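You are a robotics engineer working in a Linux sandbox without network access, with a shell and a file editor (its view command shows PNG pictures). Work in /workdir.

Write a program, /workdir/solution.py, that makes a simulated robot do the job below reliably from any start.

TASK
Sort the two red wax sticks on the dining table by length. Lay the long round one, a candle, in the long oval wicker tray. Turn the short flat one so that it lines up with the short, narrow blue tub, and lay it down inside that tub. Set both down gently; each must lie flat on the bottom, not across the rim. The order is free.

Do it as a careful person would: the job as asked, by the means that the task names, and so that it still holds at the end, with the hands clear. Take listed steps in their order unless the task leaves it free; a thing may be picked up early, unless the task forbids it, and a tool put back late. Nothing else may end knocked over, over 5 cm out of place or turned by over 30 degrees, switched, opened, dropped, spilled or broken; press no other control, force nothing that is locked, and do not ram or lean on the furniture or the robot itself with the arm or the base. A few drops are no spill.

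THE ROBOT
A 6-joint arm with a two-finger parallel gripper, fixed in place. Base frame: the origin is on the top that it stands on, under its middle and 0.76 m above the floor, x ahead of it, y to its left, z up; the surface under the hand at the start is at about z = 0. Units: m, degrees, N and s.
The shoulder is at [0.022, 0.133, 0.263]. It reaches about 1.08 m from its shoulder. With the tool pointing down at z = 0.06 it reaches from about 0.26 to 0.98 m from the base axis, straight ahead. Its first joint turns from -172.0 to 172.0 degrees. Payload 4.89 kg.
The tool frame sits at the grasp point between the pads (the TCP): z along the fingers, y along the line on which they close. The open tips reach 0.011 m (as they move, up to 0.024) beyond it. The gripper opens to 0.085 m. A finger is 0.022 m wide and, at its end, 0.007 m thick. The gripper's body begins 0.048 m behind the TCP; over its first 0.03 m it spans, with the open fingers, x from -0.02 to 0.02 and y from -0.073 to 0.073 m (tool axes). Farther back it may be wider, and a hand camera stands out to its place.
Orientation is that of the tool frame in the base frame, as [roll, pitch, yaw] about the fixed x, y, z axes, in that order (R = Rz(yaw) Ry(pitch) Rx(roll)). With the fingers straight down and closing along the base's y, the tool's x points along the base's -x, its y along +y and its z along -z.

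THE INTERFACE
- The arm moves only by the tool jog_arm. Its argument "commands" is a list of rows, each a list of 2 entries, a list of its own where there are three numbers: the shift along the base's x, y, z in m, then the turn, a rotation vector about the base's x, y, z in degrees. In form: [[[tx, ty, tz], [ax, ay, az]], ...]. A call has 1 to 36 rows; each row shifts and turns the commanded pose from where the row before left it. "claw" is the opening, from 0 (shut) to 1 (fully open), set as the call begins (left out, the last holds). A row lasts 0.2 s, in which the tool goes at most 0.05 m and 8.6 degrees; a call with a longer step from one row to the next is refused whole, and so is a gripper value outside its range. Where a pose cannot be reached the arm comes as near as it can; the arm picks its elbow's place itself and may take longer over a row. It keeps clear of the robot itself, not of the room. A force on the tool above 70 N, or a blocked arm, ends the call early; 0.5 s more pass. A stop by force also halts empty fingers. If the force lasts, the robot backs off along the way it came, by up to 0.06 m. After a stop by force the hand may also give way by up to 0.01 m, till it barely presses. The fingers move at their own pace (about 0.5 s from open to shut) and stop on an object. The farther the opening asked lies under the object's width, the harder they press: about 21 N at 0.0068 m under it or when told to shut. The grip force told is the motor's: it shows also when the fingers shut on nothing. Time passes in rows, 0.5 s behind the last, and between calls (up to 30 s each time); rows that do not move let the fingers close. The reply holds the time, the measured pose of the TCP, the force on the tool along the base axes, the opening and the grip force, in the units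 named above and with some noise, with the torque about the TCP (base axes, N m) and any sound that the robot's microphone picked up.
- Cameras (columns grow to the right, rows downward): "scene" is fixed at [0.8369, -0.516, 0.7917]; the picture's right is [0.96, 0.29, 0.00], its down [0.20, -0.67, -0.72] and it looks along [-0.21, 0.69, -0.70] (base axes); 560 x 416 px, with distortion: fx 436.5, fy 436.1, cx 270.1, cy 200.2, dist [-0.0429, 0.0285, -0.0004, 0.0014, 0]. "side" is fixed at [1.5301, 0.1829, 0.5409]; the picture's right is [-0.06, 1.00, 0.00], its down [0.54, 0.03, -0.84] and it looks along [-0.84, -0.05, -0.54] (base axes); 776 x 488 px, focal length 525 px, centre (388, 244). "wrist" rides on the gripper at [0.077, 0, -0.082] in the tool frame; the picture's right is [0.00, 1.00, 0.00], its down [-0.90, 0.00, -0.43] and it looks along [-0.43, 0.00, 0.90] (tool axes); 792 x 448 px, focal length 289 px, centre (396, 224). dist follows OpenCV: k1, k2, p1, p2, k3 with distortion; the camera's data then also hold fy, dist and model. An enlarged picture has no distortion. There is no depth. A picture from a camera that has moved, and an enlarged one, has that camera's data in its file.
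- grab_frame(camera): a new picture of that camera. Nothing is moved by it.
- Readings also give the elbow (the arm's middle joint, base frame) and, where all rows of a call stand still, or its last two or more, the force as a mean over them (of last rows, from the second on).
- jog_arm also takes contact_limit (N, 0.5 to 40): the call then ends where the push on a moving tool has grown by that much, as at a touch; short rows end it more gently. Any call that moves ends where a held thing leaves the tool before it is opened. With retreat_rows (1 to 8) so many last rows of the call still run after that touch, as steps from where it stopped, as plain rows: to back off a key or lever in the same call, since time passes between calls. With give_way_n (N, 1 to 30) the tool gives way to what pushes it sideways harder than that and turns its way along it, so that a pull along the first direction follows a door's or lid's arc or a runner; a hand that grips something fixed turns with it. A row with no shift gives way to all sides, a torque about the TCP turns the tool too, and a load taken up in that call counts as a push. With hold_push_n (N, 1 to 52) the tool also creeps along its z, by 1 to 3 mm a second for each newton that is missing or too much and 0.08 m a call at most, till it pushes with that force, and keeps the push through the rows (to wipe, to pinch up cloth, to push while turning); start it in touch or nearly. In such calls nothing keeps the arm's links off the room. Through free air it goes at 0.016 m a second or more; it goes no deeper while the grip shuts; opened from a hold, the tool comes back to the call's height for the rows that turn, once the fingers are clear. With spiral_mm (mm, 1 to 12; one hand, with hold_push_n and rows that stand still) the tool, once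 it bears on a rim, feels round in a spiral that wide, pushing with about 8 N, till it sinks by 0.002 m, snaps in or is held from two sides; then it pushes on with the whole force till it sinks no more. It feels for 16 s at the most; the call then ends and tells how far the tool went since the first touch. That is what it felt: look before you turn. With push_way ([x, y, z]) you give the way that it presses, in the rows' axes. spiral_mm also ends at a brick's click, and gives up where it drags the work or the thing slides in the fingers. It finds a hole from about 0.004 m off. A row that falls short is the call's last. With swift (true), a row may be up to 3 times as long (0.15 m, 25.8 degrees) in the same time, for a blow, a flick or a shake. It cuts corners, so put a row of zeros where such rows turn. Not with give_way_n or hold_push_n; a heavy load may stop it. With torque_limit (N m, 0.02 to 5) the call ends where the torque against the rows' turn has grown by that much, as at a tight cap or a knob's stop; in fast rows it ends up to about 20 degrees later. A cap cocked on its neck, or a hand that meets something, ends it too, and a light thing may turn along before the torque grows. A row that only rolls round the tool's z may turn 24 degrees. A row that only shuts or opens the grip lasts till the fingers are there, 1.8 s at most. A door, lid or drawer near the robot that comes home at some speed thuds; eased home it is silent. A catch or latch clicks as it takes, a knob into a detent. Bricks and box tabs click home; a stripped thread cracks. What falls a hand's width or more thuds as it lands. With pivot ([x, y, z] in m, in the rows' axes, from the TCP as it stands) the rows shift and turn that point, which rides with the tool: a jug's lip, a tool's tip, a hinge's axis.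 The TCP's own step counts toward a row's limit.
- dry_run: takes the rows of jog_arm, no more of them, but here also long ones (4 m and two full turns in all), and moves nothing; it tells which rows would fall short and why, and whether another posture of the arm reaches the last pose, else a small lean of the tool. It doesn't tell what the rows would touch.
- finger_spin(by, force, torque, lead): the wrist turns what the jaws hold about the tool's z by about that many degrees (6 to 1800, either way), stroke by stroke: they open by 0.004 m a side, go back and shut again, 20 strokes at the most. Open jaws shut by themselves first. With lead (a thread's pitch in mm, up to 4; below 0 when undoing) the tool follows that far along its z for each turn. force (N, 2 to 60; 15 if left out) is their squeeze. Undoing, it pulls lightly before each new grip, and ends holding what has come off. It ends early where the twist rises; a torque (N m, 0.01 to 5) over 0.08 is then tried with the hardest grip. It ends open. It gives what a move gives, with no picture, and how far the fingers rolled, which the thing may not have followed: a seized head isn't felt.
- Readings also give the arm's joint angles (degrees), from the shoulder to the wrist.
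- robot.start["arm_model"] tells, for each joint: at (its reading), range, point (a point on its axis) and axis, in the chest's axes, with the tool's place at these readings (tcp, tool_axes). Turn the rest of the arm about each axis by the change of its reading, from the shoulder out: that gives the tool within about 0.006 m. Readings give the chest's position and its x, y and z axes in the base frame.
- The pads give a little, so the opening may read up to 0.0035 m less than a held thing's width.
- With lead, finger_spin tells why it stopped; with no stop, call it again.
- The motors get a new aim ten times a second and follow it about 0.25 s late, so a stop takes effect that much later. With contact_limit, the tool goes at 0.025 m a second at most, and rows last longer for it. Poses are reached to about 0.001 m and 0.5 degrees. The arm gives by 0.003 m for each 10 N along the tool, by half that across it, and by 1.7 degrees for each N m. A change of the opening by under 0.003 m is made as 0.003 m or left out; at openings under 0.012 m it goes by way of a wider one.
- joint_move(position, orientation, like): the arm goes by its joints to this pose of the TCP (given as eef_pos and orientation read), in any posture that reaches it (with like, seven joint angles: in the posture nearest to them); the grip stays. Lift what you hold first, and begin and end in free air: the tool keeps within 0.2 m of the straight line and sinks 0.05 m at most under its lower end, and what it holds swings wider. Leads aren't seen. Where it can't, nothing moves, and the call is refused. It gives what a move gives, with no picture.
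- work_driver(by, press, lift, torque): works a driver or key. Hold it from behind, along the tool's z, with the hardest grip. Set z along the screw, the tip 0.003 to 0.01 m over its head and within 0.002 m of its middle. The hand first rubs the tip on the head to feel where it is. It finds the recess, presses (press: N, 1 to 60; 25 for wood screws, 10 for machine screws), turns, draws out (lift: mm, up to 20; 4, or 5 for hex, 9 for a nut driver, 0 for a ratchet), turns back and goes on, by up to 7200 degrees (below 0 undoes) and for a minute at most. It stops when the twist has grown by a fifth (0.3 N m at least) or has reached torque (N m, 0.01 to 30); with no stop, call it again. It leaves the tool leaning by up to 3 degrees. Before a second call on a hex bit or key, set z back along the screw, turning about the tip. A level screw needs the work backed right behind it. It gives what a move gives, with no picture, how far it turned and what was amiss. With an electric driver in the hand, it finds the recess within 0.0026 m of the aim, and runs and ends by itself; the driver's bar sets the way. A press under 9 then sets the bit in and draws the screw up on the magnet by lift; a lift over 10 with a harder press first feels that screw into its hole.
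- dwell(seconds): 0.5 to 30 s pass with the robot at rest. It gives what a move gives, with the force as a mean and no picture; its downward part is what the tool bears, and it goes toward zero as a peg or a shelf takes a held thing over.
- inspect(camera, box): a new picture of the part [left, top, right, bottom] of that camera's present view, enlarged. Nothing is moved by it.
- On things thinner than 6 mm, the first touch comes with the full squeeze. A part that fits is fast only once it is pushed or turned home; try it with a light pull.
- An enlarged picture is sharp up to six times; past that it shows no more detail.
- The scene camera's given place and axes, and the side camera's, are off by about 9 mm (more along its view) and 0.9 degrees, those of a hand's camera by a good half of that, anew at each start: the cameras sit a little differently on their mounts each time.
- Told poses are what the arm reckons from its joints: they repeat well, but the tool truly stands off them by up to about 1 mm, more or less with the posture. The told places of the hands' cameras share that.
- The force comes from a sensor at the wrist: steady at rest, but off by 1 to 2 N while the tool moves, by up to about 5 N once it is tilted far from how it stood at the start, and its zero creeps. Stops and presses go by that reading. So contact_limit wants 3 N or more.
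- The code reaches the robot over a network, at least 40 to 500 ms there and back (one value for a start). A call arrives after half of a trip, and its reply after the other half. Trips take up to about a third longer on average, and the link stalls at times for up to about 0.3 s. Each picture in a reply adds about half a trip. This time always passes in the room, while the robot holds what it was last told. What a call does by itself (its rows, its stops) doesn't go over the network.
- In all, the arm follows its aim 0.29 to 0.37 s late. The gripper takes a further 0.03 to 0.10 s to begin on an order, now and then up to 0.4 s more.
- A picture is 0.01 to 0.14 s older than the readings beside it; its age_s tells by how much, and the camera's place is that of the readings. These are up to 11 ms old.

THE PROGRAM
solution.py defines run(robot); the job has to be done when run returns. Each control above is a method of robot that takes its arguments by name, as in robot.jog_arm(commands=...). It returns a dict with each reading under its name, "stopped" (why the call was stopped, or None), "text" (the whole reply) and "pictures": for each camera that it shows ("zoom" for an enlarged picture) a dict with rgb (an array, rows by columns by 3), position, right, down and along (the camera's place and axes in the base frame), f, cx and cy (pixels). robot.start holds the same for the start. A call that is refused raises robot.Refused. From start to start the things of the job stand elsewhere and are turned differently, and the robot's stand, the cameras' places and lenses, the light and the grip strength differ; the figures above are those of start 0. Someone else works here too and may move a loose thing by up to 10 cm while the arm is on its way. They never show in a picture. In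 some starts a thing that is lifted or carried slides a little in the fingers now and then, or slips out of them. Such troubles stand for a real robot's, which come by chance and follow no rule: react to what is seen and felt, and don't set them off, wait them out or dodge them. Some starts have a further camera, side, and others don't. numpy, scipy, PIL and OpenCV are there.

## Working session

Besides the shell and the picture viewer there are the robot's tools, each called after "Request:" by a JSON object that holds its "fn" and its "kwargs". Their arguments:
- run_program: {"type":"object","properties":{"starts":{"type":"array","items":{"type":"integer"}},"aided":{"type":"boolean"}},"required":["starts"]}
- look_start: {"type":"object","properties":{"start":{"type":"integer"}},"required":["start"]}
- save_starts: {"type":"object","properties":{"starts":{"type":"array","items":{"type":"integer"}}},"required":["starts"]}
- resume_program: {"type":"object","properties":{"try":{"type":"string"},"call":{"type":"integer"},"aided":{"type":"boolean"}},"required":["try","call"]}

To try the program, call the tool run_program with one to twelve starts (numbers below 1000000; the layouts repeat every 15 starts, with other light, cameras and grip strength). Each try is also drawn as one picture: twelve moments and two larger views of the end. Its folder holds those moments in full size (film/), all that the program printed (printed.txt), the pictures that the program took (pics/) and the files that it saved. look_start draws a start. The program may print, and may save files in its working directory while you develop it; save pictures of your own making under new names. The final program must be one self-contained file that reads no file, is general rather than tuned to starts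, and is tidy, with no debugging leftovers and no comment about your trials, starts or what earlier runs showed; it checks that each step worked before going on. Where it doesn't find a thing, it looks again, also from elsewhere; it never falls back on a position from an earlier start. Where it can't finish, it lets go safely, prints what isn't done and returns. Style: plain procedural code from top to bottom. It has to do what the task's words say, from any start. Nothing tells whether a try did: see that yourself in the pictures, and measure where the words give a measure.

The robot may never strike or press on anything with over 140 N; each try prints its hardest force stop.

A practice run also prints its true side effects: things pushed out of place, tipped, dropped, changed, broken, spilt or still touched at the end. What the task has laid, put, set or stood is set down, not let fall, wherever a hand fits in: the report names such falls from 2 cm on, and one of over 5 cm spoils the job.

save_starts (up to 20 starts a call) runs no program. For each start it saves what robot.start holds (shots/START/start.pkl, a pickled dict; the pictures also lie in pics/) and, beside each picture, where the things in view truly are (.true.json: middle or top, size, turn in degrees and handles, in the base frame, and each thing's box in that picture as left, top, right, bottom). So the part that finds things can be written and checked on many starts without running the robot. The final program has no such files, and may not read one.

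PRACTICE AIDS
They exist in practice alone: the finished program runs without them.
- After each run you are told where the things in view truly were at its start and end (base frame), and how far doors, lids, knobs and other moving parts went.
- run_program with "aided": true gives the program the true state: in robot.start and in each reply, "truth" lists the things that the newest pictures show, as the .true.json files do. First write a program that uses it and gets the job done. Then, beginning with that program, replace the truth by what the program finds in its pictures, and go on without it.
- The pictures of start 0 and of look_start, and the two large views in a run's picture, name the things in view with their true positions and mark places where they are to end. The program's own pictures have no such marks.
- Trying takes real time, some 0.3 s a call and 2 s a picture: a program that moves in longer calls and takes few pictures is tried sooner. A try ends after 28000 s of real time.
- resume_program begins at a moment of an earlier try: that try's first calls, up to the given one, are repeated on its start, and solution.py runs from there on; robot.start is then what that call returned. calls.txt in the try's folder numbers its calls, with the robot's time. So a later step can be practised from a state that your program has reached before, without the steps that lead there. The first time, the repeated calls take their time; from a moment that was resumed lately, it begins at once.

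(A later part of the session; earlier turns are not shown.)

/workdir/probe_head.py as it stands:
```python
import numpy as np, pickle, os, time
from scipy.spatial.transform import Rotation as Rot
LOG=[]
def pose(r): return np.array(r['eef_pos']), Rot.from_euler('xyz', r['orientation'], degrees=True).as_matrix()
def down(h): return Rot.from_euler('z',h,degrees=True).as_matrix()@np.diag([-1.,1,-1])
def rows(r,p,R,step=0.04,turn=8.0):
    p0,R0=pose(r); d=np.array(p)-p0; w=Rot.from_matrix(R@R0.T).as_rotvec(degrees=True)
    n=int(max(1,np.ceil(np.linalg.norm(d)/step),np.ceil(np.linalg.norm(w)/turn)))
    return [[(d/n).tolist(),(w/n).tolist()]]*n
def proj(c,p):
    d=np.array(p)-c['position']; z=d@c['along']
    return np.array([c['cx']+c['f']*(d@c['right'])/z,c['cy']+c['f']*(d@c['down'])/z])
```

Request:
{"fn": "run_program", "kwargs": {"starts": [3,5,6], "aided": true}}

```text
start 3: the program crashed; ended at 69 s after 53 calls; force stops 0; side effects: laundry tablet tub was pushed out of place; laundry tablet tub is still touched; bottle wax stick is still touched; picture: runs/007_start3/film.png
truly, at the start (base frame, m): candle middle [0.279, 0.013, 0.011], turned -110.0 degrees; wicker tray top [1.053, 0.033, 0.008], turned -171.0 degrees; bottle wax stick middle [0.702, 0.309, 0.008], turned 55.0 degrees; laundry tablet tub top [0.7, -0.062, 0.004], turned -82.0 degrees
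truly, at the end (base frame, m): candle middle [0.279, 0.013, 0.011], turned -110.0 degrees; wicker tray top [1.053, 0.033, 0.008], turned -171.0 degrees; bottle wax stick middle [0.262, 0.003, 0.222], turned 21.0 degrees; laundry tablet tub top [0.271, 0.004, 0.214], turned 5.0 degrees; laundry tablet tub middle [0.271, 0.004, 0.225], turned 5.0 degrees; croissant middle [0.25, 0.15, 0.027], turned -160.0 degrees; slice of bread middle [0.4, 0.151, 0.007]; slice of bread middle [0.55, 0.151, 0.007]
0.0, 0), ('bottle', [0.7, -0.061, 0.053], -82.0, 0)]
set [ 0.7   -0.062  0.027] [-82.   0.   0.] [0.7, -0.0619, 0.0343] [-1.1, 0.9, 0.6] 0.0248 25.8 stopped in row 16: the force on the tool changed by as much as was asked; the commanded po 49.7 [('candle', [0.279, 0.013, 0.011], -110.0, 0), ('bottle', [0.7, -0.061, 0.012], -82.0, 0)]
open [ 0.7   -0.062  0.034] [-82.   0.   0.] [0.6999, -0.0618, 0.0348] [-0.7, 0.3, 0.8] 0.0284 0.0  51.5 [('candle', [0.279, 0.013, 0.011], -110.0, 0), ('bottle', [0.7, -0.061, 0.012], -82.0, 0)]
up [ 0.7   -0.062  0.1  ] [-82.   0.   0.] [0.6999, -0.0616, 0.0995] [0.1, -0.2, -1.1] 0.0284 0.2  54.3 [('candle', [0.279, 0.013, 0.011], -110.0, 0), ('bottle', [0.7, -0.061, 0.077], -82.0, 0)]
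   dry [0.229 0.046 0.25 ] [-34.   0.   0.] would fall short: row 3 (row 3: the arm would meet the robot's body; short by 0.012 m and 12.0 degrees; no clear posture reaches the last pose from he
 [0.262 0.024 0.25 ] [-34.   0.   0.] [0.2658, 0.0244, 0.2513] [13.4, -0.4, -0.9] 0.0323 0.1  63.7 [('candle', [0.279, 0.013, 0.011], -110.0, 0), ('bottle', [0.266, 0.025, 0.229], -35.0, 2)]
   dry [ 0.225 -0.013  0.25 ] [26.  0.  0.] would fall short: row 2, 3 (row 2: the arm would meet the robot's body; short by 0.01 m and 11.0 degrees; no clear posture reaches the last pose from 
 [0.261 0.004 0.25 ] [26.  0.  0.] [0.2575, 0.0048, 0.2486] [-0.9, -0.1, -0.4] 0.028 0.0  67.2 [('candle', [0.279, 0.013, 0.011], -110.0, 0), ('bottle', [0.258, 0.004, 0.226], 25.0, 0)]
 [0.279 0.013 0.2  ] [-20.  24.   0.] [0.261, 0.0035, 0.2449] [1.7, -8.8, 0.9] 0.028 0.1  68.9 [('candle', [0.279, 0.013, 0.011], -110.0, 0), ('bottle', [0.262, 0.003, 0.222], 21.0, 2)]
Traceback (most recent call last):
  File "solution.py", line 82, in run
    pick('candle',90,'candle',0.026,pitch)
    ~~~~^^^^^^^^^^^^^^^^^^^^^^^^^^^^^^^^^^
  File "solution.py", line 52, in pick
    go([c[0],c[1],0.09],a); pic(tag+'_pre')
    ~~^^^^^^^^^^^^^^^^^^^^
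  File "solution.py", line 33, in go
    r=robot.jog_arm(commands=rr[i:i+36],**k)
Refused: row 1 steps farther than a row can; nothing moved

start 5: the program ran to its end; ended at 79 s after 66 calls; force stops 0; side effects: laundry tablet tub was pushed out of place; picture: runs/007_start5/film.png
truly, at the start (base frame, m): candle middle [0.136, -0.27, 0.011], turned 156.0 degrees; wicker tray top [0.694, -0.629, 0.008], turned -57.0 degrees; bottle wax stick middle [0.602, -0.139, 0.008], turned 124.0 degrees; laundry tablet tub top [0.506, -0.404, 0.004], turned 29.0 degrees; slice of bread middle [0.46, -0.247, 0.007]; slice of bread middle [0.354, -0.141, 0.007]; wine glass middle [0.799, -0.191, 0.068], turned 135.0 degrees; laundry tablet tub middle [0.506, -0.404, 0.015], turned 29.0 degrees; croissant middle [0.247, -0.035, 0.027], turned 155.0 degrees; soup spoon middle [0.892, -0.013, 0.005], turned 135.0 degrees
truly, at the end (base frame, m): candle middle [-0.007, -0.182, 0.011], turned 145.0 degrees; wicker tray top [0.694, -0.629, 0.008], turned -57.0 degrees; bottle wax stick middle [0.517, -0.122, 0.008], turned 122.0 degrees; laundry tablet tub top [0.177, -0.279, 0.004], turned -102.0 degrees; wicker tray middle [0.694, -0.629, 0.014], turned -57.0 degrees; water carafe middle [0.935, -0.554, 0.095], turned 135.0 degrees; slice of bread middle [0.46, -0.247, 0.007]
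hanged by as much as was asked; the commanded po 40.0 [('candle', [0.136, -0.27, 0.011], 156.0, 0), ('bottle', [0.517, -0.122, 0.008], 122.0, 0)]
open [ 0.507 -0.404  0.028] [29.  0.  0.] [0.5072, -0.4039, 0.028] [0.1, -0.3, 1.1] 0.0267 0.0  41.5 [('candle', [0.136, -0.27, 0.011], 156.0, 0), ('bottle', [0.517, -0.122, 0.008], 122.0, 0)]
up [ 0.506 -0.404  0.1  ] [29.  0.  0.] [0.5061, -0.4036, 0.0998] [-0.1, 0.3, -0.2] 0.0267 0.1  43.9 [('candle', [0.136, -0.27, 0.011], 156.0, 0), ('bottle', [0.517, -0.122, 0.008], 122.0, 0)]
 [ 0.136 -0.27   0.09 ] [-114.    0.    0.] [0.1353, -0.272, 0.0932] [0.2, -5.6, 9.5] 0.038 0.0  61.0 [('candle', [0.134, -0.269, 0.011], 156.0, 11), ('bottle', [0.517, -0.122, 0.008], 122.0, 0)]
down [ 0.136 -0.27   0.026] [-114.    0.    0.] [0.1356, -0.2721, 0.0934] [-0.8, -3.1, 1.3] 0.04 0.0 stopped in row 1: the force on the tool changed by as much as was asked; the commanded pos 61.8 [('candle', [0.134, -0.269, 0.011], 156.0, 11), ('bottle', [0.517, -0.122, 0.008], 122.0, 0)]
shut [ 0.136 -0.272  0.093] [-114.    0.    0.] [0.1363, -0.2701, 0.0931] [0.3, -0.5, 0.3] 0.0 23.0  62.8 [('candle', [0.134, -0.269, 0.011], 156.0, 12), ('bottle', [0.517, -0.122, 0.008], 122.0, 0)]
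lift [ 0.136 -0.27   0.075] [-114.    0.    0.] [0.1354, -0.2713, 0.0774] [-0.5, -3.9, 2.5] 0.0 22.6  63.7 [('candle', [0.054, -0.221, 0.011], 147.0, 33), ('bottle', [0.517, -0.122, 0.008], 122.0, 0)]
carry [ 0.694 -0.629  0.075] [-57.   0.   0.] [0.6945, -0.6284, 0.073] [-0.1, 0.3, -0.1] 0.0 22.6  69.1 [('candle', [-0.007, -0.182, 0.011], 145.0, 56), ('bottle', [0.517, -0.122, 0.008], 122.0, 0)]
set [ 0.694 -0.629  0.025] [-57.   0.   0.] [0.6944, -0.6284, 0.0313] [0.1, 0.4, 0.7] 0.0 22.6 stopped in row 17: the force on the tool changed by as much as was asked; the commanded po 73.2 [('candle', [-0.007, -0.182, 0.011], 145.0, 56), ('bottle', [0.517, -0.122, 0.008], 122.0, 0)]
open [ 0.694 -0.628  0.031] [-57.   0.   0.] [0.6945, -0.6284, 0.0312] [0.1, 0.6, 0.6] 0.0287 0.1  74.7 [('candle', [-0.007, -0.182, 0.011], 145.0, 56), ('bottle', [0.517, -0.122, 0.008], 122.0, 0)]
up [ 0.694 -0.628  0.091] [-57.   0.   0.] [0.6945, -0.6285, 0.0916] [-0.5, 0.1, 0.2] 0.0287 0.1  76.6 [('candle', [-0.007, -0.182, 0.011], 145.0, 56), ('bottle', [0.517, -0.122, 0.008], 122.0, 0)]
end [ 0.583 -0.528  0.3  ] [-53.   0.   0.] [0.5829, -0.5279, 0.3004] [0.5, 0.2, 0.3] 0.0287 0.1  78.7 [('candle', [-0.007, -0.182, 0.011], 145.0, 56), ('bottle', [0.517, -0.122, 0.008], 122.0, 0)]

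start 6: the program ran to its end; ended at 86 s after 66 calls; force stops 0; side effects: laundry tablet tub was pushed out of place; picture: runs/007_start6/film.png
truly, at the start (base frame, m): candle middle [0.315, 0.045, 0.011], turned 125.0 degrees; wicker tray top [1.055, 0.046, 0.008], turned 81.0 degrees; bottle wax stick middle [0.626, 0.391, 0.008], turned 71.0 degrees; laundry tablet tub top [0.722, -0.1, 0.004], turned -10.0 degrees; slice of bread middle [0.55, 0.201, 0.007]; laundry tablet tub middle [0.722, -0.1, 0.015], turned -10.0 degrees; slice of bread middle [0.4, 0.201, 0.007]
truly, at the end (base frame, m): candle middle [0.309, 0.053, 0.011], turned 125.0 degrees; wicker tray top [1.055, 0.046, 0.008], turned 81.0 degrees; bottle wax stick middle [1.062, 0.047, 0.016], turned 81.0 degrees; laundry tablet tub top [0.341, 0.01, 0.004], turned 34.0 degrees; wicker tray middle [1.055, 0.046, 0.014], turned 81.0 degrees; water carafe middle [1.103, 0.32, 0.095], turned 180.0 degrees
01, 0.053], -10.0, 0)]
set [ 0.722 -0.1    0.027] [-10.   0.   0.] [0.7226, -0.0993, 0.0341] [-0.3, 0.4, 0.6] 0.0248 20.1 stopped in row 17: the force on the tool changed by as much as was asked; the commanded po 44.7 [('candle', [0.315, 0.045, 0.011], 125.0, 0), ('bottle', [0.723, -0.1, 0.012], -10.0, 0)]
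open [ 0.723 -0.099  0.034] [-10.   0.   0.] [0.7226, -0.0993, 0.0341] [-0.3, -0.1, -0.1] 0.0268 0.0  46.4 [('candle', [0.315, 0.045, 0.011], 125.0, 0), ('bottle', [0.723, -0.099, 0.012], -10.0, 0)]
up [ 0.722 -0.1    0.1  ] [-10.   0.   0.] [0.7217, -0.0999, 0.0996] [-0.3, 0.4, -0.6] 0.0268 0.1  49.2 [('candle', [0.315, 0.045, 0.011], 125.0, 0), ('bottle', [0.722, -0.1, 0.077], -10.0, 0)]
 [0.315 0.045 0.09 ] [35.  5.  0.] [0.3151, 0.0446, 0.1446] [0.0, 0.0, -0.4] 0.0276 0.1  63.9 [('candle', [0.315, 0.045, 0.011], 125.0, 0), ('bottle', [0.317, 0.046, 0.122], 35.0, 5)]
down [0.314 0.044 0.026] [35.  5.  0.] [0.315, 0.0447, 0.1446] [0.0, -0.3, -0.4] 0.0276 0.0  65.2 [('candle', [0.315, 0.045, 0.011], 125.0, 0), ('bottle', [0.317, 0.046, 0.122], 35.0, 5)]
shut [0.315 0.045 0.145] [35.  5.  0.] [0.315, 0.0447, 0.1443] [0.0, -0.5, 0.5] 0.0248 19.7  67.2 [('candle', [0.309, 0.053, 0.011], 125.0, 51), ('bottle', [0.317, 0.047, 0.122], 35.0, 5)]
lift [0.314 0.044 0.075] [35.  5.  0.] [0.315, 0.0447, 0.1443] [0.0, -0.4, 0.5] 0.0248 19.9  68.3 [('candle', [0.309, 0.053, 0.011], 125.0, 51), ('bottle', [0.317, 0.047, 0.122], 35.0, 5)]
carry [1.049 0.046 0.075] [ 81.   5. -24.] [1.0498, 0.0449, 0.0749] [-0.2, -0.4, 0.5] 0.0248 19.6  74.7 [('candle', [0.309, 0.053, 0.011], 125.0, 51), ('bottle', [1.059, 0.046, 0.053], 81.0, 25)]
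set [1.049 0.046 0.025] [ 81.   5. -24.] [1.0501, 0.0458, 0.0462] [0.4, -0.2, 1.1] 0.0248 19.1 stopped in row 12: the force on the tool changed by as much as was asked; the commanded po 78.2 [('candle', [0.309, 0.053, 0.011], 125.0, 51), ('bottle', [1.059, 0.046, 0.025], 81.0, 25)]
open [1.05  0.046 0.046] [ 81.   5. -24.] [1.0501, 0.0457, 0.0462] [0.3, -0.6, 0.8] 0.0292 0.1  79.9 [('candle', [0.309, 0.053, 0.011], 125.0, 51), ('bottle', [1.062, 0.047, 0.016], 81.0, 0)]
up [1.025 0.045 0.101] [ 81.   5. -24.] [1.0246, 0.0451, 0.1004] [-0.1, -0.6, 0.3] 0.0292 0.1  82.0 [('candle', [0.309, 0.053, 0.011], 125.0, 51), ('bottle', [1.062, 0.047, 0.016], 81.0, 0)]
end [0.905 0.039 0.3  ] [-5.  0.  0.] [0.9046, 0.0391, 0.3003] [0.0, 0.0, 0.3] 0.0292 0.0  85.7 [('candle', [0.309, 0.053, 0.011], 125.0, 51), ('bottle', [1.062, 0.047, 0.016], 81.0, 0)]
```

```bash
cd /workdir; cp solution.py collect.py; cat probe_head.py > solution.py; cat >> solution.py <<'E'
def run(robot):
    r=robot.start
    def T(n):
        l=[dict(t,centre=t.get('centre',t.get('top'))) for t in r['truth'] if t['name']==n]
        return l[0] if l else dict(centre=None,yaw=None)
    def go(p,R,tag,**k):
        nonlocal r
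        r=robot.jog_arm(commands=rows(r,p,R,k.pop('step',0.04)),**k)
        if r['stopped']: print(r['stopped'])
    def claw(w):
        nonlocal r
        out=[]
        r=robot.jog_arm(commands=[[[0,0,0],[0,0,0]]],claw=w/0.085); out.append((r['grip_width'],r['grasp_force']))
        r=robot.jog_arm(commands=[[[0,0,0],[0,0,0]]]); out.append((r['grip_width'],r['grasp_force']))
        r=robot.dwell(seconds=0.5); out.append((r['grip_width'],r['grasp_force']))
        print(w,out)
    for w in (0.035,0.0257,0.0265,0.0275,0.029,0.0285,0.0275,0.026,0.03,0.0257,0.02,0.0257): claw(w)
    for i in range(2):
        s=T('bottle wax stick'); h=(s['yaw']+90)%180-90; c=np.array(s['centre'])
        go([c[0],c[1],0.09],down(h),'',claw=0.55)
    go([c[0],c[1],0.030],down(h),'')
    print('on stick')
    for w in (0,0.0253,0,0.0256,0,0.026,0,0.0265,0,0.027,0.0257,0,0.029,0.0257,0.03,0.0253,0.03,0.025,0.03,0.0245,0.03,0.024,0.022,0.0257): claw(w)
E
```

```text
(no output)
```

Request:
{"fn": "run_program", "kwargs": {"starts": [0], "aided": true}}

```text
start 0: the program ran to its end; ended at 138 s after 111 calls; force stops 0; side effects: none; picture: runs/008_start0/film.png
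truly, at the start (base frame, m): candle middle [0.492, 0.03, 0.011], turned -167.0 degrees; wicker tray top [0.995, 0.051, 0.008], turned -153.0 degrees; bottle wax stick middle [0.459, 0.369, 0.008], turned -9.0 degrees; laundry tablet tub top [0.686, -0.023, 0.004], turned 164.0 degrees; slice of bread middle [0.5, 0.201, 0.007]; wine glass middle [0.7, 0.48, 0.068], turned 180.0 degrees; slice of bread middle [0.35, 0.201, 0.007]; laundry tablet tub middle [0.686, -0.023, 0.015], turned 164.0 degrees; croissant middle [0.2, 0.2, 0.027], turned -160.0 degrees
truly, at the end (base frame, m): candle middle [0.492, 0.03, 0.011], turned -167.0 degrees; wicker tray top [0.995, 0.051, 0.008], turned -153.0 degrees; bottle wax stick middle [0.489, 0.335, 0.008], turned 1.0 degrees; laundry tablet tub top [0.686, -0.023, 0.004], turned 164.0 degrees; slice of bread middle [0.5, 0.201, 0.007]; slice of bread middle [0.35, 0.201, 0.007]; wine glass middle [0.7, 0.48, 0.068], turned 180.0 degrees; croissant middle [0.2, 0.2, 0.027], turned -160.0 degrees; soup spoon middle [0.64, 0.671, 0.005], turned 180.0 degrees; dinner napkin middle [0.18, 0.68, 0.002], its own corners [[0.257, 0.756, 0.001], [0.25, 0.757, 0.002], [0.252, 0.751, 0.003], [0.253, 0.75, 0.004]], 26% lying open
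0.035 [(0.0353, 0.0), (0.0353, 0.0), (0.0353, 0.1)]
0.0257 [(0.026, 0.2), (0.026, 0.0), (0.026, 0.0)]
0.0265 [(0.026, 0.0), (0.026, 0.1), (0.026, 0.2)]
0.0275 [(0.026, 0.0), (0.026, 0.0), (0.026, 0.1)]
0.029 [(0.0291, 0.1), (0.0291, 0.0), (0.0291, 0.0)]
0.0285 [(0.0291, 0.0), (0.0291, 0.0), (0.0291, 0.0)]
0.0275 [(0.0291, 0.1), (0.0291, 0.0), (0.0291, 0.0)]
0.026 [(0.026, 0.1), (0.026, 0.1), (0.026, 0.0)]
0.03 [(0.0301, 0.2), (0.0301, 0.1), (0.0301, 0.1)]
0.0257 [(0.026, 0.1), (0.026, 0.1), (0.026, 0.0)]
0.02 [(0.0201, 0.1), (0.0201, 0.1), (0.0201, 0.0)]
0.0257 [(0.026, 0.1), (0.026, 0.1), (0.026, 0.0)]
on stick
0 [(0.0192, 12.3), (0.0192, 12.3), (0.0192, 12.1)]
0.0253 [(0.0291, 0.3), (0.0291, 0.9), (0.0291, 0.9)]
0 [(0.0, 17.1), (0.0, 16.5), (0.0, 17.0)]
0.0256 [(0.026, 0.2), (0.026, 0.0), (0.026, 0.0)]
0 [(0.0, 16.4), (0.0, 16.4), (0.0, 16.7)]
0.026 [(0.026, 0.0), (0.026, 0.0), (0.026, 0.1)]
0 [(0.0, 16.9), (0.0, 16.4), (0.0, 17.3)]
0.0265 [(0.0267, 0.1), (0.0267, 0.1), (0.0267, 0.1)]
0 [(0.0, 16.6), (0.0, 16.8), (0.0, 16.7)]
0.027 [(0.0267, 0.1), (0.0267, 0.1), (0.0267, 0.2)]
0.0257 [(0.0267, 0.1), (0.0267, 0.0), (0.0267, 0.2)]
0 [(0.0, 16.9), (0.0, 16.9), (0.0, 17.0)]
0.029 [(0.0288, 0.1), (0.0288, 0.0), (0.0288, 0.0)]
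0.0257 [(0.026, 0.0), (0.026, 0.1), (0.026, 0.1)]
0.03 [(0.0301, 0.0), (0.0301, 0.1), (0.0301, 0.0)]
0.0253 [(0.026, 0.0), (0.026, 0.1), (0.026, 0.0)]
0.03 [(0.0301, 0.1), (0.0301, 0.1), (0.0301, 0.0)]
0.025 [(0.0248, 0.0), (0.0248, 0.1), (0.0248, 0.2)]
0.03 [(0.0295, 0.1), (0.0295, 0.1), (0.0295, 0.0)]
0.0245 [(0.0248, 0.1), (0.0248, 0.1), (0.0248, 0.1)]
0.03 [(0.0295, 0.0), (0.0295, 0.1), (0.0295, 0.0)]
0.024 [(0.0236, 0.1), (0.0236, 0.1), (0.0236, 0.1)]
0.022 [(0.0236, 0.0), (0.0236, 0.1), (0.0236, 0.0)]
0.0257 [(0.0267, 0.1), (0.0267, 0.1), (0.0267, 0.0)]
```

```bash
cd /workdir; grep -n -E "MOVED|down|shut" runs/007_start5/printed.txt | cut -c1-330 | head -3; cat probe_head.py > solution.py; cat >> solution.py <<'E'
def run(robot):
    r=robot.start
    def T(n):
        l=[dict(t,centre=t.get('centre',t.get('top'))) for t in r['truth'] if t['name']==n]
        return l[0] if l else dict(centre=None,yaw=None)
    def go(p,R,tag,**k):
        nonlocal r
        r=robot.jog_arm(commands=rows(r,p,R,k.pop('step',0.04)),**k)
        if r['stopped'] and 'as was asked' not in r['stopped']: print(r['stopped'])
    def claw(w):
        nonlocal r
        out=[]
        r=robot.jog_arm(commands=[[[0,0,0],[0,0,0]]],claw=w/0.085); out.append((r['grip_width'],r['grasp_force']))
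        if w:
            r=robot.jog_arm(commands=[[[0,0,0],[0,0,0]]]); out.append((r['grip_width'],r['grasp_force']))
            print(w,out)
    for i in range(3):
        s=T('bottle wax stick'); h=(s['yaw']+90)%180-90; c=np.array(s['centre'])
        go([c[0],c[1],0.06],down(h),'',claw=0.55)
        go([c[0],c[1],0.030],down(h),'',contact_limit=3)
        if np.linalg.norm(c-T('bottle wax stick')['centre'])<0.003: break
        go([c[0],c[1],0.06],down(h),'')
    print('on stick')
    for w in (0,0.0253,0,0.0257,0,0.026,0,0.0265,0,0.027,0.0257,0,0.029,0.0257,0.03,0.0253,0.03,0.0245,0.022,0.0257,0): claw(w)
    go([c[0],c[1],0.07],down(h),'')
    for seq in ((0.0257,),(0.026,),(0.0265,),(0.027,),(0.029,0.0257),(0.031,0.0257),(0.029,0.025),(0.029,0.0245)):
        s=T('laundry tablet tub'); h=(s['yaw']+90)%180-90; c=np.array(s['centre'])
        go([c[0],c[1],0.06],down(h),'')
        go([c[0],c[1],0.025],down(h),'set',contact_limit=3,step=0.002)
        p=r['eef_pos']; print('--',p)
        for w in seq: claw(w)
        go([p[0],p[1],p[2]+0.006],down(h),'up',step=0.002)
        print('up',r['grip_width'],r['grasp_force'],T('laundry tablet tub')['centre'],T('bottle wax stick')['centre'])
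        go(p,down(h),'',step=0.004); claw(0)
E
```

```text
1:down [ 0.602 -0.139  0.03 ] [-56.   0.   0.] [0.6019, -0.139, 0.0299] [-0.2, 0.6, 0.1] 0.0452 0.1  29.4 [('candle', [0.136, -0.27, 0.011], 156.0, 0), ('bottle', [0.517, -0.122, 0.008], 122.0, 0)]
2:shut [ 0.602 -0.139  0.03 ] [-56.   0.   0.] [0.6016, -0.1395, 0.0299] [0.1, 0.5, 0.3] 0.0 22.1  31.0 [('candle', [0.136, -0.27, 0.011], 156.0, 0), ('bottle', [0.517, -0.122, 0.008], 122.0, 0)]
9:down [ 0.136 -0.27   0.026] [-114.    0.    0.] [0.1356, -0.2721, 0.0934] [-0.8, -3.1, 1.3] 0.04 0.0 stopped in row 1: the force on the tool changed by as much as was asked; the commanded pos 61.8 [('candle', [0.134, -0.269, 0.011], 156.0, 11), ('bottle', [0.517, -0.122, 0.008], 122.0, 0)]
```

Request:
{"fn": "run_program", "kwargs": {"starts": [0], "aided": true}}

```text
start 0: the program ran to its end; ended at 174 s after 105 calls; force stops 0; side effects: none; picture: runs/009_start0/film.png
truly, at the start (base frame, m): candle middle [0.492, 0.03, 0.011], turned -167.0 degrees; wicker tray top [0.995, 0.051, 0.008], turned -153.0 degrees; bottle wax stick middle [0.459, 0.369, 0.008], turned -9.0 degrees; laundry tablet tub top [0.686, -0.023, 0.004], turned 164.0 degrees; slice of bread middle [0.5, 0.201, 0.007]; wine glass middle [0.7, 0.48, 0.068], turned 180.0 degrees; slice of bread middle [0.35, 0.201, 0.007]; laundry tablet tub middle [0.686, -0.023, 0.015], turned 164.0 degrees; croissant middle [0.2, 0.2, 0.027], turned -160.0 degrees
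truly, at the end (base frame, m): candle middle [0.492, 0.03, 0.011], turned -167.0 degrees; wicker tray top [0.995, 0.051, 0.008], turned -153.0 degrees; bottle wax stick middle [0.689, -0.018, 0.012], turned -16.0 degrees; laundry tablet tub top [0.691, -0.018, 0.004], turned 164.0 degrees; laundry tablet tub middle [0.691, -0.018, 0.015], turned 164.0 degrees; slice of bread middle [0.5, 0.201, 0.007]; wicker tray middle [0.995, 0.051, 0.014], turned -153.0 degrees; slice of bread middle [0.35, 0.201, 0.007]
on stick
0.0253 [(0.0251, 0.1), (0.0251, 0.1)]
0.0257 [(0.026, 0.1), (0.026, 0.1)]
0.026 [(0.026, 0.0), (0.026, 0.0)]
0.0265 [(0.026, 0.1), (0.026, 0.0)]
0.027 [(0.0273, 0.1), (0.0273, 0.2)]
0.0257 [(0.0273, 0.0), (0.0273, 0.1)]
0.029 [(0.0291, 0.0), (0.0291, 0.0)]
0.0257 [(0.026, 0.0), (0.026, 0.0)]
0.03 [(0.0301, 0.1), (0.0301, 0.0)]
0.0253 [(0.0251, 0.0), (0.0251, 0.1)]
0.03 [(0.0301, 0.1), (0.0301, 0.1)]
0.0245 [(0.0248, 1.8), (0.0248, 1.2)]
0.022 [(0.0248, 5.9), (0.0248, 5.5)]
0.0257 [(0.0248, 5.5), (0.0248, 5.5)]
-- [0.6871, -0.0217, 0.0342]
0.0257 [(0.0248, 13.8), (0.0248, 13.7)]
up 0.0248 13.5 [0.687, -0.022, 0.004] [0.686, -0.021, 0.017]
-- [0.6867, -0.0217, 0.0345]
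0.026 [(0.0257, 0.0), (0.0279, 0.1)]
up 0.0248 13.4 [0.687, -0.022, 0.004] [0.686, -0.022, 0.017]
-- [0.6881, -0.0212, 0.0351]
0.0265 [(0.0248, 13.4), (0.0248, 13.4)]
up 0.0248 12.6 [0.687, -0.021, 0.004] [0.687, -0.021, 0.017]
-- [0.6868, -0.021, 0.0356]
0.027 [(0.0267, 0.0), (0.0267, 0.0)]
up 0.0267 0.1 [0.688, -0.021, 0.004] [0.686, -0.021, 0.012]
-- [0.6884, -0.0215, 0.0357]
0.029 [(0.0276, 0.0), (0.0276, 0.1)]
0.0257 [(0.0248, 13.5), (0.0248, 13.6)]
up 0.0248 13.3 [0.688, -0.021, 0.004] [0.688, -0.021, 0.017]
-- [0.6876, -0.0213, 0.0359]
0.031 [(0.0301, 0.1), (0.0301, 0.0)]
0.0257 [(0.026, 0.0), (0.026, 0.1)]
up 0.026 0.0 [0.688, -0.021, 0.004] [0.687, -0.021, 0.012]
-- [0.6878, -0.0207, 0.0363]
0.029 [(0.0276, 0.1), (0.0276, 0.0)]
0.025 [(0.0307, 0.0), (0.0248, 8.3)]
up 0.0344 0.1 [0.689, -0.02, 0.004] [0.687, -0.02, 0.012]
stopped in row 1: the held thing left the tool; the commanded pose is now the measured one
-- [0.6898, -0.0178, 0.0442]
0.029 [(0.0279, 0.1), (0.0279, 0.0)]
0.0245 [(0.0245, 0.0), (0.0245, 0.0)]
up 0.0245 0.0 [0.691, -0.018, 0.004] [0.689, -0.019, 0.012]
```

```bash
cd /workdir; cat probe_head.py > solution.py; cat >> solution.py <<'E'
def run(robot):
    r=robot.start
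    def T(n):
        l=[dict(t,centre=t.get('centre',t.get('top'))) for t in r['truth'] if t['name']==n]
        return l[0] if l else dict(centre=[0,0,-1],yaw=None)
    def go(p,R,tag,**k):
        nonlocal r
        r=robot.jog_arm(commands=rows(r,p,R,k.pop('step',0.04)),**k)
        if r['stopped'] and 'as was asked' not in r['stopped']: print(r['stopped'][:50])
    def claw(w):
        nonlocal r
        r=robot.jog_arm(commands=[[[0,0,0],[0,0,0]]],claw=w/0.085)
        return (round(r['grip_width']*1000,1),r['grasp_force'])
    go([0.5,0.2,0.3],down(0),'')
    for i in range(3):
        s=T('bottle wax stick'); h=(s['yaw']+90)%180-90; c=np.array(s['centre'])
        if i==0: go([c[0],c[1],0.2],down(h),'',claw=0.55)
        go([c[0],c[1],0.06],down(h),'',claw=0.55)
        go([c[0],c[1],0.029],down(h),'',contact_limit=3)
        if np.linalg.norm(c-T('bottle wax stick')['centre'])<0.003: break
        go([c[0],c[1],0.06],down(h),'')
    claw(0)
    go([c[0],c[1],0.07],down(h),'')
    for seq in ((0.031,0.0257),(0.027,),(0.031,0.0257),(0.033,0.0257),(0.027,),(0.031,0.026),(0.031,0.0253),(0.031,0.0257),(0.029,)):
        s=T('laundry tablet tub'); h=(s['yaw']+90)%180-90; c=np.array(s['centre'])
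        go([c[0],c[1],0.062],down(h),'')
        go([c[0],c[1],0.025],down(h),'set',contact_limit=3,step=0.003)
        p=r['eef_pos']; o=[claw(w) for w in seq]
        go([p[0],p[1],p[2]+0.005],down(h),'up',step=0.002)
        print(p[2],seq,o,'up',r['grip_width'],r['grasp_force'],'tub',T('laundry tablet tub')['centre'][2],'st',T('bottle wax stick')['centre'][2],robot.dwell(seconds=0.5)['wrist_force'][2])
        go([p[0],p[1],0.033],down(h),'',step=0.004,contact_limit=3); claw(0)
        if r['grip_width']<0.02: break
E
cat > last.sh <<'E'
n=$(ls -d runs/* | sed 's/_start.*//' | sort | tail -1); for d in ${n}_*; do echo "## $d"; cut -c1-${1:-200} $d/printed.txt; done
E
```

```text
(no output)
```

Request:
{"fn": "run_program", "kwargs": {"starts": [1,7,10,14], "aided": true}}

```text
start 1: the program ran to its end; ended at 119 s after 75 calls; force stops 0; side effects: bottle wax stick is still touched; picture: runs/010_start1/film.png
truly, at the start (base frame, m): candle middle [0.455, -0.06, 0.011], turned -74.0 degrees; wicker tray top [0.92, -0.002, 0.008], turned -84.0 degrees; bottle wax stick middle [0.465, 0.328, 0.008], turned -78.0 degrees; laundry tablet tub top [0.652, 0.03, 0.004], turned -15.0 degrees; slice of bread middle [0.5, 0.151, 0.007]; slice of bread middle [0.35, 0.151, 0.007]; laundry tablet tub middle [0.652, 0.03, 0.015], turned -15.0 degrees; croissant middle [0.2, 0.15, 0.027], turned -160.0 degrees
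truly, at the end (base frame, m): candle middle [0.455, -0.06, 0.011], turned -74.0 degrees; wicker tray top [0.92, -0.002, 0.008], turned -84.0 degrees; bottle wax stick middle [0.655, 0.03, 0.012], turned -15.0 degrees; laundry tablet tub top [0.654, 0.031, 0.004], turned -15.0 degrees; laundry tablet tub middle [0.654, 0.031, 0.015], turned -15.0 degrees; slice of bread middle [0.5, 0.151, 0.007]; wicker tray middle [0.92, -0.002, 0.014], turned -84.0 degrees; slice of bread middle [0.35, 0.151, 0.007]; wine glass middle [0.7, 0.43, 0.068], turned 180.0 degrees
0.033 (0.031, 0.0257) [(29.2, 0.1), (24.8, 1.7)] up 0.0248 2.0 tub 0.004 st 0.016 -1.0
0.0336 (0.027,) [(26.8, 0.1)] up 0.0268 0.0 tub 0.009 st 0.017 -1.5
0.0333 (0.031, 0.0257) [(29.6, 0.1), (24.8, 11.5)] up 0.0248 11.7 tub 0.004 st 0.016 -0.4
0.0338 (0.033, 0.0257) [(30.4, 0.1), (24.8, 0.6)] up 0.0248 0.2 tub 0.004 st 0.012 -0.1
0.0332 (0.027,) [(26.8, 0.0)] up 0.0268 0.1 tub 0.009 st 0.017 -1.2
0.0329 (0.031, 0.026) [(29.2, 0.0), (24.8, 2.2)] up 0.0248 2.1 tub 0.004 st 0.016 -1.2
0.0336 (0.031, 0.0253) [(29.6, 0.0), (24.8, 1.1)] up 0.0248 1.7 tub 0.004 st 0.016 -0.4
0.0339 (0.031, 0.0257) [(29.6, 0.1), (24.8, 1.9)] up 0.0248 1.4 tub 0.004 st 0.017 -1.0
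0.0338 (0.029,) [(28.0, 0.1)] up 0.028 0.1 tub 0.009 st 0.017 -0.7

start 7: the program ran to its end; ended at 24 s after 14 calls; force stops 0; side effects: none; picture: runs/010_start7/film.png
truly, at the start (base frame, m): candle middle [0.519, -0.056, 0.011], turned -106.0 degrees; wicker tray top [0.972, -0.05, 0.008], turned 178.0 degrees; bottle wax stick middle [0.466, 0.35, 0.008], turned -167.0 degrees; laundry tablet tub top [0.687, -0.099, 0.004], turned -83.0 degrees; slice of bread middle [0.5, 0.151, 0.007]; laundry tablet tub middle [0.687, -0.099, 0.015], turned -83.0 degrees; slice of bread middle [0.35, 0.151, 0.007]; croissant middle [0.2, 0.15, 0.027], turned -160.0 degrees
truly, at the end (base frame, m): candle middle [0.519, -0.056, 0.011], turned -106.0 degrees; wicker tray top [0.972, -0.05, 0.008], turned 178.0 degrees; bottle wax stick middle [0.466, 0.35, 0.008], turned -166.0 degrees; laundry tablet tub top [0.687, -0.099, 0.004], turned -83.0 degrees; laundry tablet tub middle [0.687, -0.099, 0.015], turned -83.0 degrees; wicker tray middle [0.972, -0.05, 0.014], turned 178.0 degrees; slice of bread middle [0.5, 0.151, 0.007]; slice of bread middle [0.35, 0.151, 0.007]
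stopped in row 2: the held thing left the tool; th
0.0276 (0.031, 0.0257) [(28.1, 0.0), (25.9, 0.0)] up 0.0259 0.1 tub 0.004 st 0.008 -0.1

start 10: the program ran to its end; ended at 124 s after 75 calls; force stops 0; side effects: bottle wax stick is still touched; picture: runs/010_start10/film.png
truly, at the start (base frame, m): candle middle [0.492, -0.047, 0.011], turned -128.0 degrees; wicker tray top [0.897, -0.043, 0.008], turned -81.0 degrees; bottle wax stick middle [0.65, 0.219, 0.008], turned -62.0 degrees; laundry tablet tub top [0.65, -0.069, 0.004], turned -92.0 degrees; laundry tablet tub middle [0.65, -0.069, 0.015], turned -92.0 degrees; slice of bread middle [0.5, 0.151, 0.007]; wicker tray middle [0.897, -0.043, 0.014], turned -81.0 degrees; slice of bread middle [0.35, 0.151, 0.007]
truly, at the end (base frame, m): candle middle [0.492, -0.047, 0.011], turned -128.0 degrees; wicker tray top [0.897, -0.043, 0.008], turned -81.0 degrees; bottle wax stick middle [0.651, -0.069, 0.012], turned 89.0 degrees; laundry tablet tub top [0.652, -0.069, 0.004], turned -91.0 degrees; laundry tablet tub middle [0.652, -0.069, 0.015], turned -91.0 degrees; wicker tray middle [0.897, -0.043, 0.014], turned -81.0 degrees; slice of bread middle [0.5, 0.151, 0.007]; slice of bread middle [0.35, 0.151, 0.007]
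0.0333 (0.031, 0.0257) [(29.7, 0.2), (24.8, 3.4)] up 0.0248 4.2 tub 0.004 st 0.016 -0.6
0.0339 (0.027,) [(26.7, 0.0)] up 0.0267 0.1 tub 0.009 st 0.017 -1.0
0.0344 (0.031, 0.0257) [(30.0, 0.0), (24.8, 4.2)] up 0.0248 3.7 tub 0.004 st 0.016 -0.8
0.035 (0.033, 0.0257) [(30.8, 0.1), (24.8, 1.5)] up 0.0248 1.1 tub 0.004 st 0.017 -0.7
0.0341 (0.027,) [(26.7, 0.0)] up 0.0267 0.1 tub 0.008 st 0.016 -0.7
0.034 (0.031, 0.026) [(30.0, 0.1), (24.8, 3.3)] up 0.0248 3.1 tub 0.004 st 0.015 -0.5
0.0348 (0.031, 0.0253) [(30.0, 0.0), (24.8, 3.0)] up 0.0248 2.5 tub 0.004 st 0.016 -0.8
0.0347 (0.031, 0.0257) [(30.0, 0.0), (24.8, 2.1)] up 0.0248 2.1 tub 0.004 st 0.015 -0.4
0.0356 (0.029,) [(28.1, 0.2)] up 0.0281 0.1 tub 0.009 st 0.017 -1.1

start 14: the program ran to its end; ended at 113 s after 75 calls; force stops 0; side effects: bottle wax stick is still touched; picture: runs/010_start14/film.png
truly, at the start (base frame, m): candle middle [0.464, -0.093, 0.011], turned -83.0 degrees; wicker tray top [0.998, -0.091, 0.008], turned -176.0 degrees; bottle wax stick middle [0.576, 0.351, 0.008], turned -22.0 degrees; laundry tablet tub top [0.724, -0.078, 0.004], turned 11.0 degrees; slice of bread middle [0.55, 0.151, 0.007]; slice of bread middle [0.4, 0.151, 0.007]; wine glass middle [0.75, 0.43, 0.068], turned 180.0 degrees; laundry tablet tub middle [0.724, -0.078, 0.015], turned 11.0 degrees; croissant middle [0.25, 0.15, 0.027], turned -160.0 degrees
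truly, at the end (base frame, m): candle middle [0.464, -0.093, 0.011], turned -83.0 degrees; wicker tray top [0.998, -0.091, 0.008], turned -176.0 degrees; bottle wax stick middle [0.727, -0.083, 0.012], turned 10.0 degrees; laundry tablet tub top [0.728, -0.083, 0.004], turned 10.0 degrees; laundry tablet tub middle [0.728, -0.083, 0.015], turned 10.0 degrees; wicker tray middle [0.998, -0.091, 0.014], turned -176.0 degrees; slice of bread middle [0.55, 0.151, 0.007]; slice of bread middle [0.4, 0.151, 0.007]
0.0332 (0.031, 0.0257) [(29.6, 0.1), (24.8, 1.4)] up 0.0248 1.1 tub 0.004 st 0.017 -0.7
0.0334 (0.027,) [(26.9, 0.1)] up 0.0269 0.1 tub 0.008 st 0.016 -1.2
0.0332 (0.031, 0.0257) [(29.6, 0.1), (24.8, 2.7)] up 0.0248 2.6 tub 0.004 st 0.016 -1.3
0.0339 (0.033, 0.0257) [(30.4, 0.1), (24.8, 2.4)] up 0.0248 2.3 tub 0.004 st 0.016 -1.0
0.0342 (0.027,) [(26.9, 0.1)] up 0.0269 0.1 tub 0.009 st 0.017 -1.3
0.0342 (0.031, 0.026) [(30.1, 0.0), (24.8, 8.6)] up 0.0248 9.0 tub 0.004 st 0.015 -1.2
0.0349 (0.031, 0.0253) [(30.1, 0.2), (24.8, 2.4)] up 0.0248 2.8 tub 0.004 st 0.015 -0.8
0.0355 (0.031, 0.0257) [(30.4, 0.1), (24.8, 3.8)] up 0.0248 4.1 tub 0.004 st 0.016 -0.9
0.0358 (0.029,) [(28.0, 0.1)] up 0.028 0.1 tub 0.009 st 0.017 -1.5
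```

```bash
cd /workdir; python3 - <<'E'
s=open('solution.py').read()
a=s.index("    go([c[0],c[1],0.07],down(h),'')\n")
s=s[:a]+'''    for w in (0.0257,0.026):
        go([c[0],c[1],0.06],down(h),''); go([c[0],c[1],0.025],down(h),'set',contact_limit=3,step=0.003)
        print('table',w,claw(w),claw(w)); claw(0)
    go([c[0],c[1],0.07],down(h),'')
    for seq in ((0.031,0.0265),(0.031,0.027),(0.031,0.0275),(0.033,0.0265),(0.033,0.027),(0.031,0.0265),(0.031,0.027),(0.022,0.0257),(0.0257,0.0257,0.0257),(0.035,0.0265)):
        s=T('laundry tablet tub'); h=(s['yaw']+90)%180-90; c=np.array(s['centre'])
        go([c[0],c[1],0.062],down(h),'')
        go([c[0],c[1],0.025],down(h),'set',contact_limit=3,step=0.003)
        p=r['eef_pos']; o=[claw(w) for w in seq]
        go([p[0],p[1],p[2]+0.005],down(h),'up',step=0.002)
        print(p[2],seq,o,'up',r['grip_width'],r['grasp_force'],'tub',T('laundry tablet tub')['centre'][2],'st',T('bottle wax stick')['centre'][2])
        go([p[0],p[1],0.033],down(h),'',step=0.004,contact_limit=3); claw(0)
        if r['grip_width']<0.02: break
    go([c[0],c[1],0.048],down(h),''); print(claw(0.029)); go([c[0],c[1],0.06],down(h),'')
    for w in (0.035,0.031,0.028,0.033,0.0295):
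        s=T('laundry tablet tub'); h=(s['yaw']+90)%180-90; c=np.array(s['centre'])
        go([c[0],c[1],0.056],down(h),''); o=claw(w)
        go([c[0],c[1],0.040],down(h),'set',contact_limit=3,step=0.001); p=r['eef_pos']; g=r['grip_width']
        go([c[0],c[1],0.056],down(h),'',step=0.003)
        print('rim',o,p[2],g,T('laundry tablet tub')['centre'][2]); claw(0.02)
'''
open('solution.py','w').write(s)
E
```

```text
(no output)
```

Request:
{"fn": "run_program", "kwargs": {"starts": [1,10], "aided": true}}

```text
start 1: the program ran to its end; ended at 180 s after 115 calls; force stops 0; side effects: none; picture: runs/011_start1/film.png
truly, at the start (base frame, m): candle middle [0.455, -0.06, 0.011], turned -74.0 degrees; wicker tray top [0.92, -0.002, 0.008], turned -84.0 degrees; bottle wax stick middle [0.465, 0.328, 0.008], turned -78.0 degrees; laundry tablet tub top [0.652, 0.03, 0.004], turned -15.0 degrees; slice of bread middle [0.5, 0.151, 0.007]; slice of bread middle [0.35, 0.151, 0.007]; laundry tablet tub middle [0.652, 0.03, 0.015], turned -15.0 degrees; croissant middle [0.2, 0.15, 0.027], turned -160.0 degrees
truly, at the end (base frame, m): candle middle [0.455, -0.06, 0.011], turned -74.0 degrees; wicker tray top [0.92, -0.002, 0.008], turned -84.0 degrees; bottle wax stick middle [0.655, 0.03, 0.012], turned -15.0 degrees; laundry tablet tub top [0.655, 0.031, 0.004], turned -15.0 degrees; laundry tablet tub middle [0.655, 0.031, 0.015], turned -15.0 degrees; slice of bread middle [0.5, 0.151, 0.007]; wicker tray middle [0.92, -0.002, 0.014], turned -84.0 degrees; slice of bread middle [0.35, 0.151, 0.007]; wine glass middle [0.7, 0.43, 0.068], turned 180.0 degrees
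table 0.0257 (26.0, 0.0) (26.0, 0.1)
table 0.026 (26.0, 0.0) (26.0, 0.1)
0.0329 (0.031, 0.0265) [(29.2, 0.1), (24.8, 2.2)] up 0.0248 2.1 tub 0.004 st 0.016
0.0333 (0.031, 0.027) [(29.6, 0.1), (24.8, 1.7)] up 0.0248 1.6 tub 0.004 st 0.016
0.0335 (0.031, 0.0275) [(29.6, 0.0), (24.8, 1.4)] up 0.0248 1.7 tub 0.004 st 0.017
0.034 (0.033, 0.0265) [(30.4, 0.1), (24.8, 0.2)] up 0.0248 0.5 tub 0.004 st 0.012
0.033 (0.033, 0.027) [(30.0, 0.0), (24.8, 1.1)] up 0.0248 0.4 tub 0.004 st 0.016
0.0334 (0.031, 0.0265) [(29.6, 0.0), (24.8, 1.6)] up 0.0248 1.8 tub 0.004 st 0.016
0.0341 (0.031, 0.027) [(29.6, 0.0), (24.8, 1.5)] up 0.0248 1.5 tub 0.004 st 0.016
0.0334 (0.022, 0.0257) [(24.8, 20.2), (24.8, 0.1)] up 0.0248 0.7 tub 0.004 st 0.016
0.0338 (0.0257, 0.0257, 0.0257) [(24.8, 0.2), (24.8, 0.4), (24.8, 0.7)] up 0.0248 0.6 tub 0.004 st 0.017
0.0329 (0.035, 0.0265) [(30.4, 0.1), (24.8, 0.2)] up 0.0248 0.3 tub 0.004 st 0.012
(28.8, 0.0)
rim (34.8, 0.1) 0.0478 0.0348 0.004
rim (30.8, 0.1) 0.0478 0.0308 0.004
rim (28.0, 0.1) 0.0441 0.0276 0.004
rim (32.8, 0.1) 0.0476 0.0328 0.004
rim (30.0, 0.0) 0.0464 0.0296 0.004

start 10: the program ran to its end; ended at 196 s after 115 calls; force stops 0; side effects: none; picture: runs/011_start10/film.png
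truly, at the start (base frame, m): candle middle [0.492, -0.047, 0.011], turned -128.0 degrees; wicker tray top [0.897, -0.043, 0.008], turned -81.0 degrees; bottle wax stick middle [0.65, 0.219, 0.008], turned -62.0 degrees; laundry tablet tub top [0.65, -0.069, 0.004], turned -92.0 degrees; laundry tablet tub middle [0.65, -0.069, 0.015], turned -92.0 degrees; slice of bread middle [0.5, 0.151, 0.007]; wicker tray middle [0.897, -0.043, 0.014], turned -81.0 degrees; slice of bread middle [0.35, 0.151, 0.007]
truly, at the end (base frame, m): candle middle [0.492, -0.047, 0.011], turned -128.0 degrees; wicker tray top [0.897, -0.043, 0.008], turned -81.0 degrees; bottle wax stick middle [0.657, -0.068, 0.012], turned 89.0 degrees; laundry tablet tub top [0.657, -0.068, 0.004], turned -91.0 degrees; laundry tablet tub middle [0.657, -0.068, 0.015], turned -91.0 degrees; wicker tray middle [0.897, -0.043, 0.014], turned -81.0 degrees; slice of bread middle [0.5, 0.151, 0.007]; slice of bread middle [0.35, 0.151, 0.007]
table 0.0257 (25.9, 0.1) (25.9, 0.2)
table 0.026 (25.9, 0.0) (25.9, 0.2)
0.0333 (0.031, 0.0265) [(29.7, 0.0), (24.8, 3.7)] up 0.0248 3.8 tub 0.004 st 0.016
0.0337 (0.031, 0.027) [(29.7, 0.1), (26.7, 0.0)] up 0.0267 0.1 tub 0.008 st 0.016
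0.0339 (0.031, 0.0275) [(29.7, 0.0), (24.8, 3.0)] up 0.0248 3.5 tub 0.004 st 0.016
0.0347 (0.033, 0.0265) [(30.5, 0.1), (24.8, 1.6)] up 0.0248 2.1 tub 0.004 st 0.016
0.035 (0.033, 0.027) [(30.8, 0.0), (24.8, 1.7)] up 0.0248 1.8 tub 0.004 st 0.016
0.0343 (0.031, 0.0265) [(30.0, 0.0), (24.8, 5.7)] up 0.0248 5.6 tub 0.004 st 0.016
0.0347 (0.031, 0.027) [(30.0, 0.0), (24.8, 2.8)] up 0.0248 2.9 tub 0.004 st 0.015
0.035 (0.022, 0.0257) [(24.8, 19.1), (24.8, 8.8)] up 0.0248 9.2 tub 0.004 st 0.016
0.0359 (0.0257, 0.0257, 0.0257) [(24.8, 6.6), (24.8, 6.3), (24.8, 6.6)] up 0.0248 6.6 tub 0.004 st 0.015
0.0366 (0.035, 0.0265) [(32.4, 0.1), (25.1, 0.1)] up 0.0251 0.1 tub 0.004 st 0.012
(28.9, 0.0)
rim (34.8, 0.0) 0.047 0.0348 0.004
rim (30.8, 0.0) 0.0473 0.0308 0.004
rim (28.1, 0.1) 0.0436 0.0275 0.004
rim (32.7, 0.0) 0.0472 0.0327 0.004
rim (30.0, 0.0) 0.0475 0.03 0.004
```

```bash
cd /workdir; python3 - <<'E'
s=open('solution.py').read()
a=s.index("    for w in (0.0257,0.026):")
b=s.index("    go([c[0],c[1],0.07],down(h),'')\n")
s=s[:a]+s[b:s.index("    go([c[0],c[1],0.048]")]
import re
s=re.sub(r"for seq in \(.*\):","for seq in ((0.029,0,0.0257),(0.029,0,0.0253),(0.031,0,0.026),(0.029,0.02,0.0257),(0.029,0,0.0255),(0.029,0,0.0257),(0.035,0.0265),(0.038,0.0265),(0.038,0.0257),(0.042,0.0262)):",s)
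open('solution.py','w').write(s)
E
```

```text
(no output)
```

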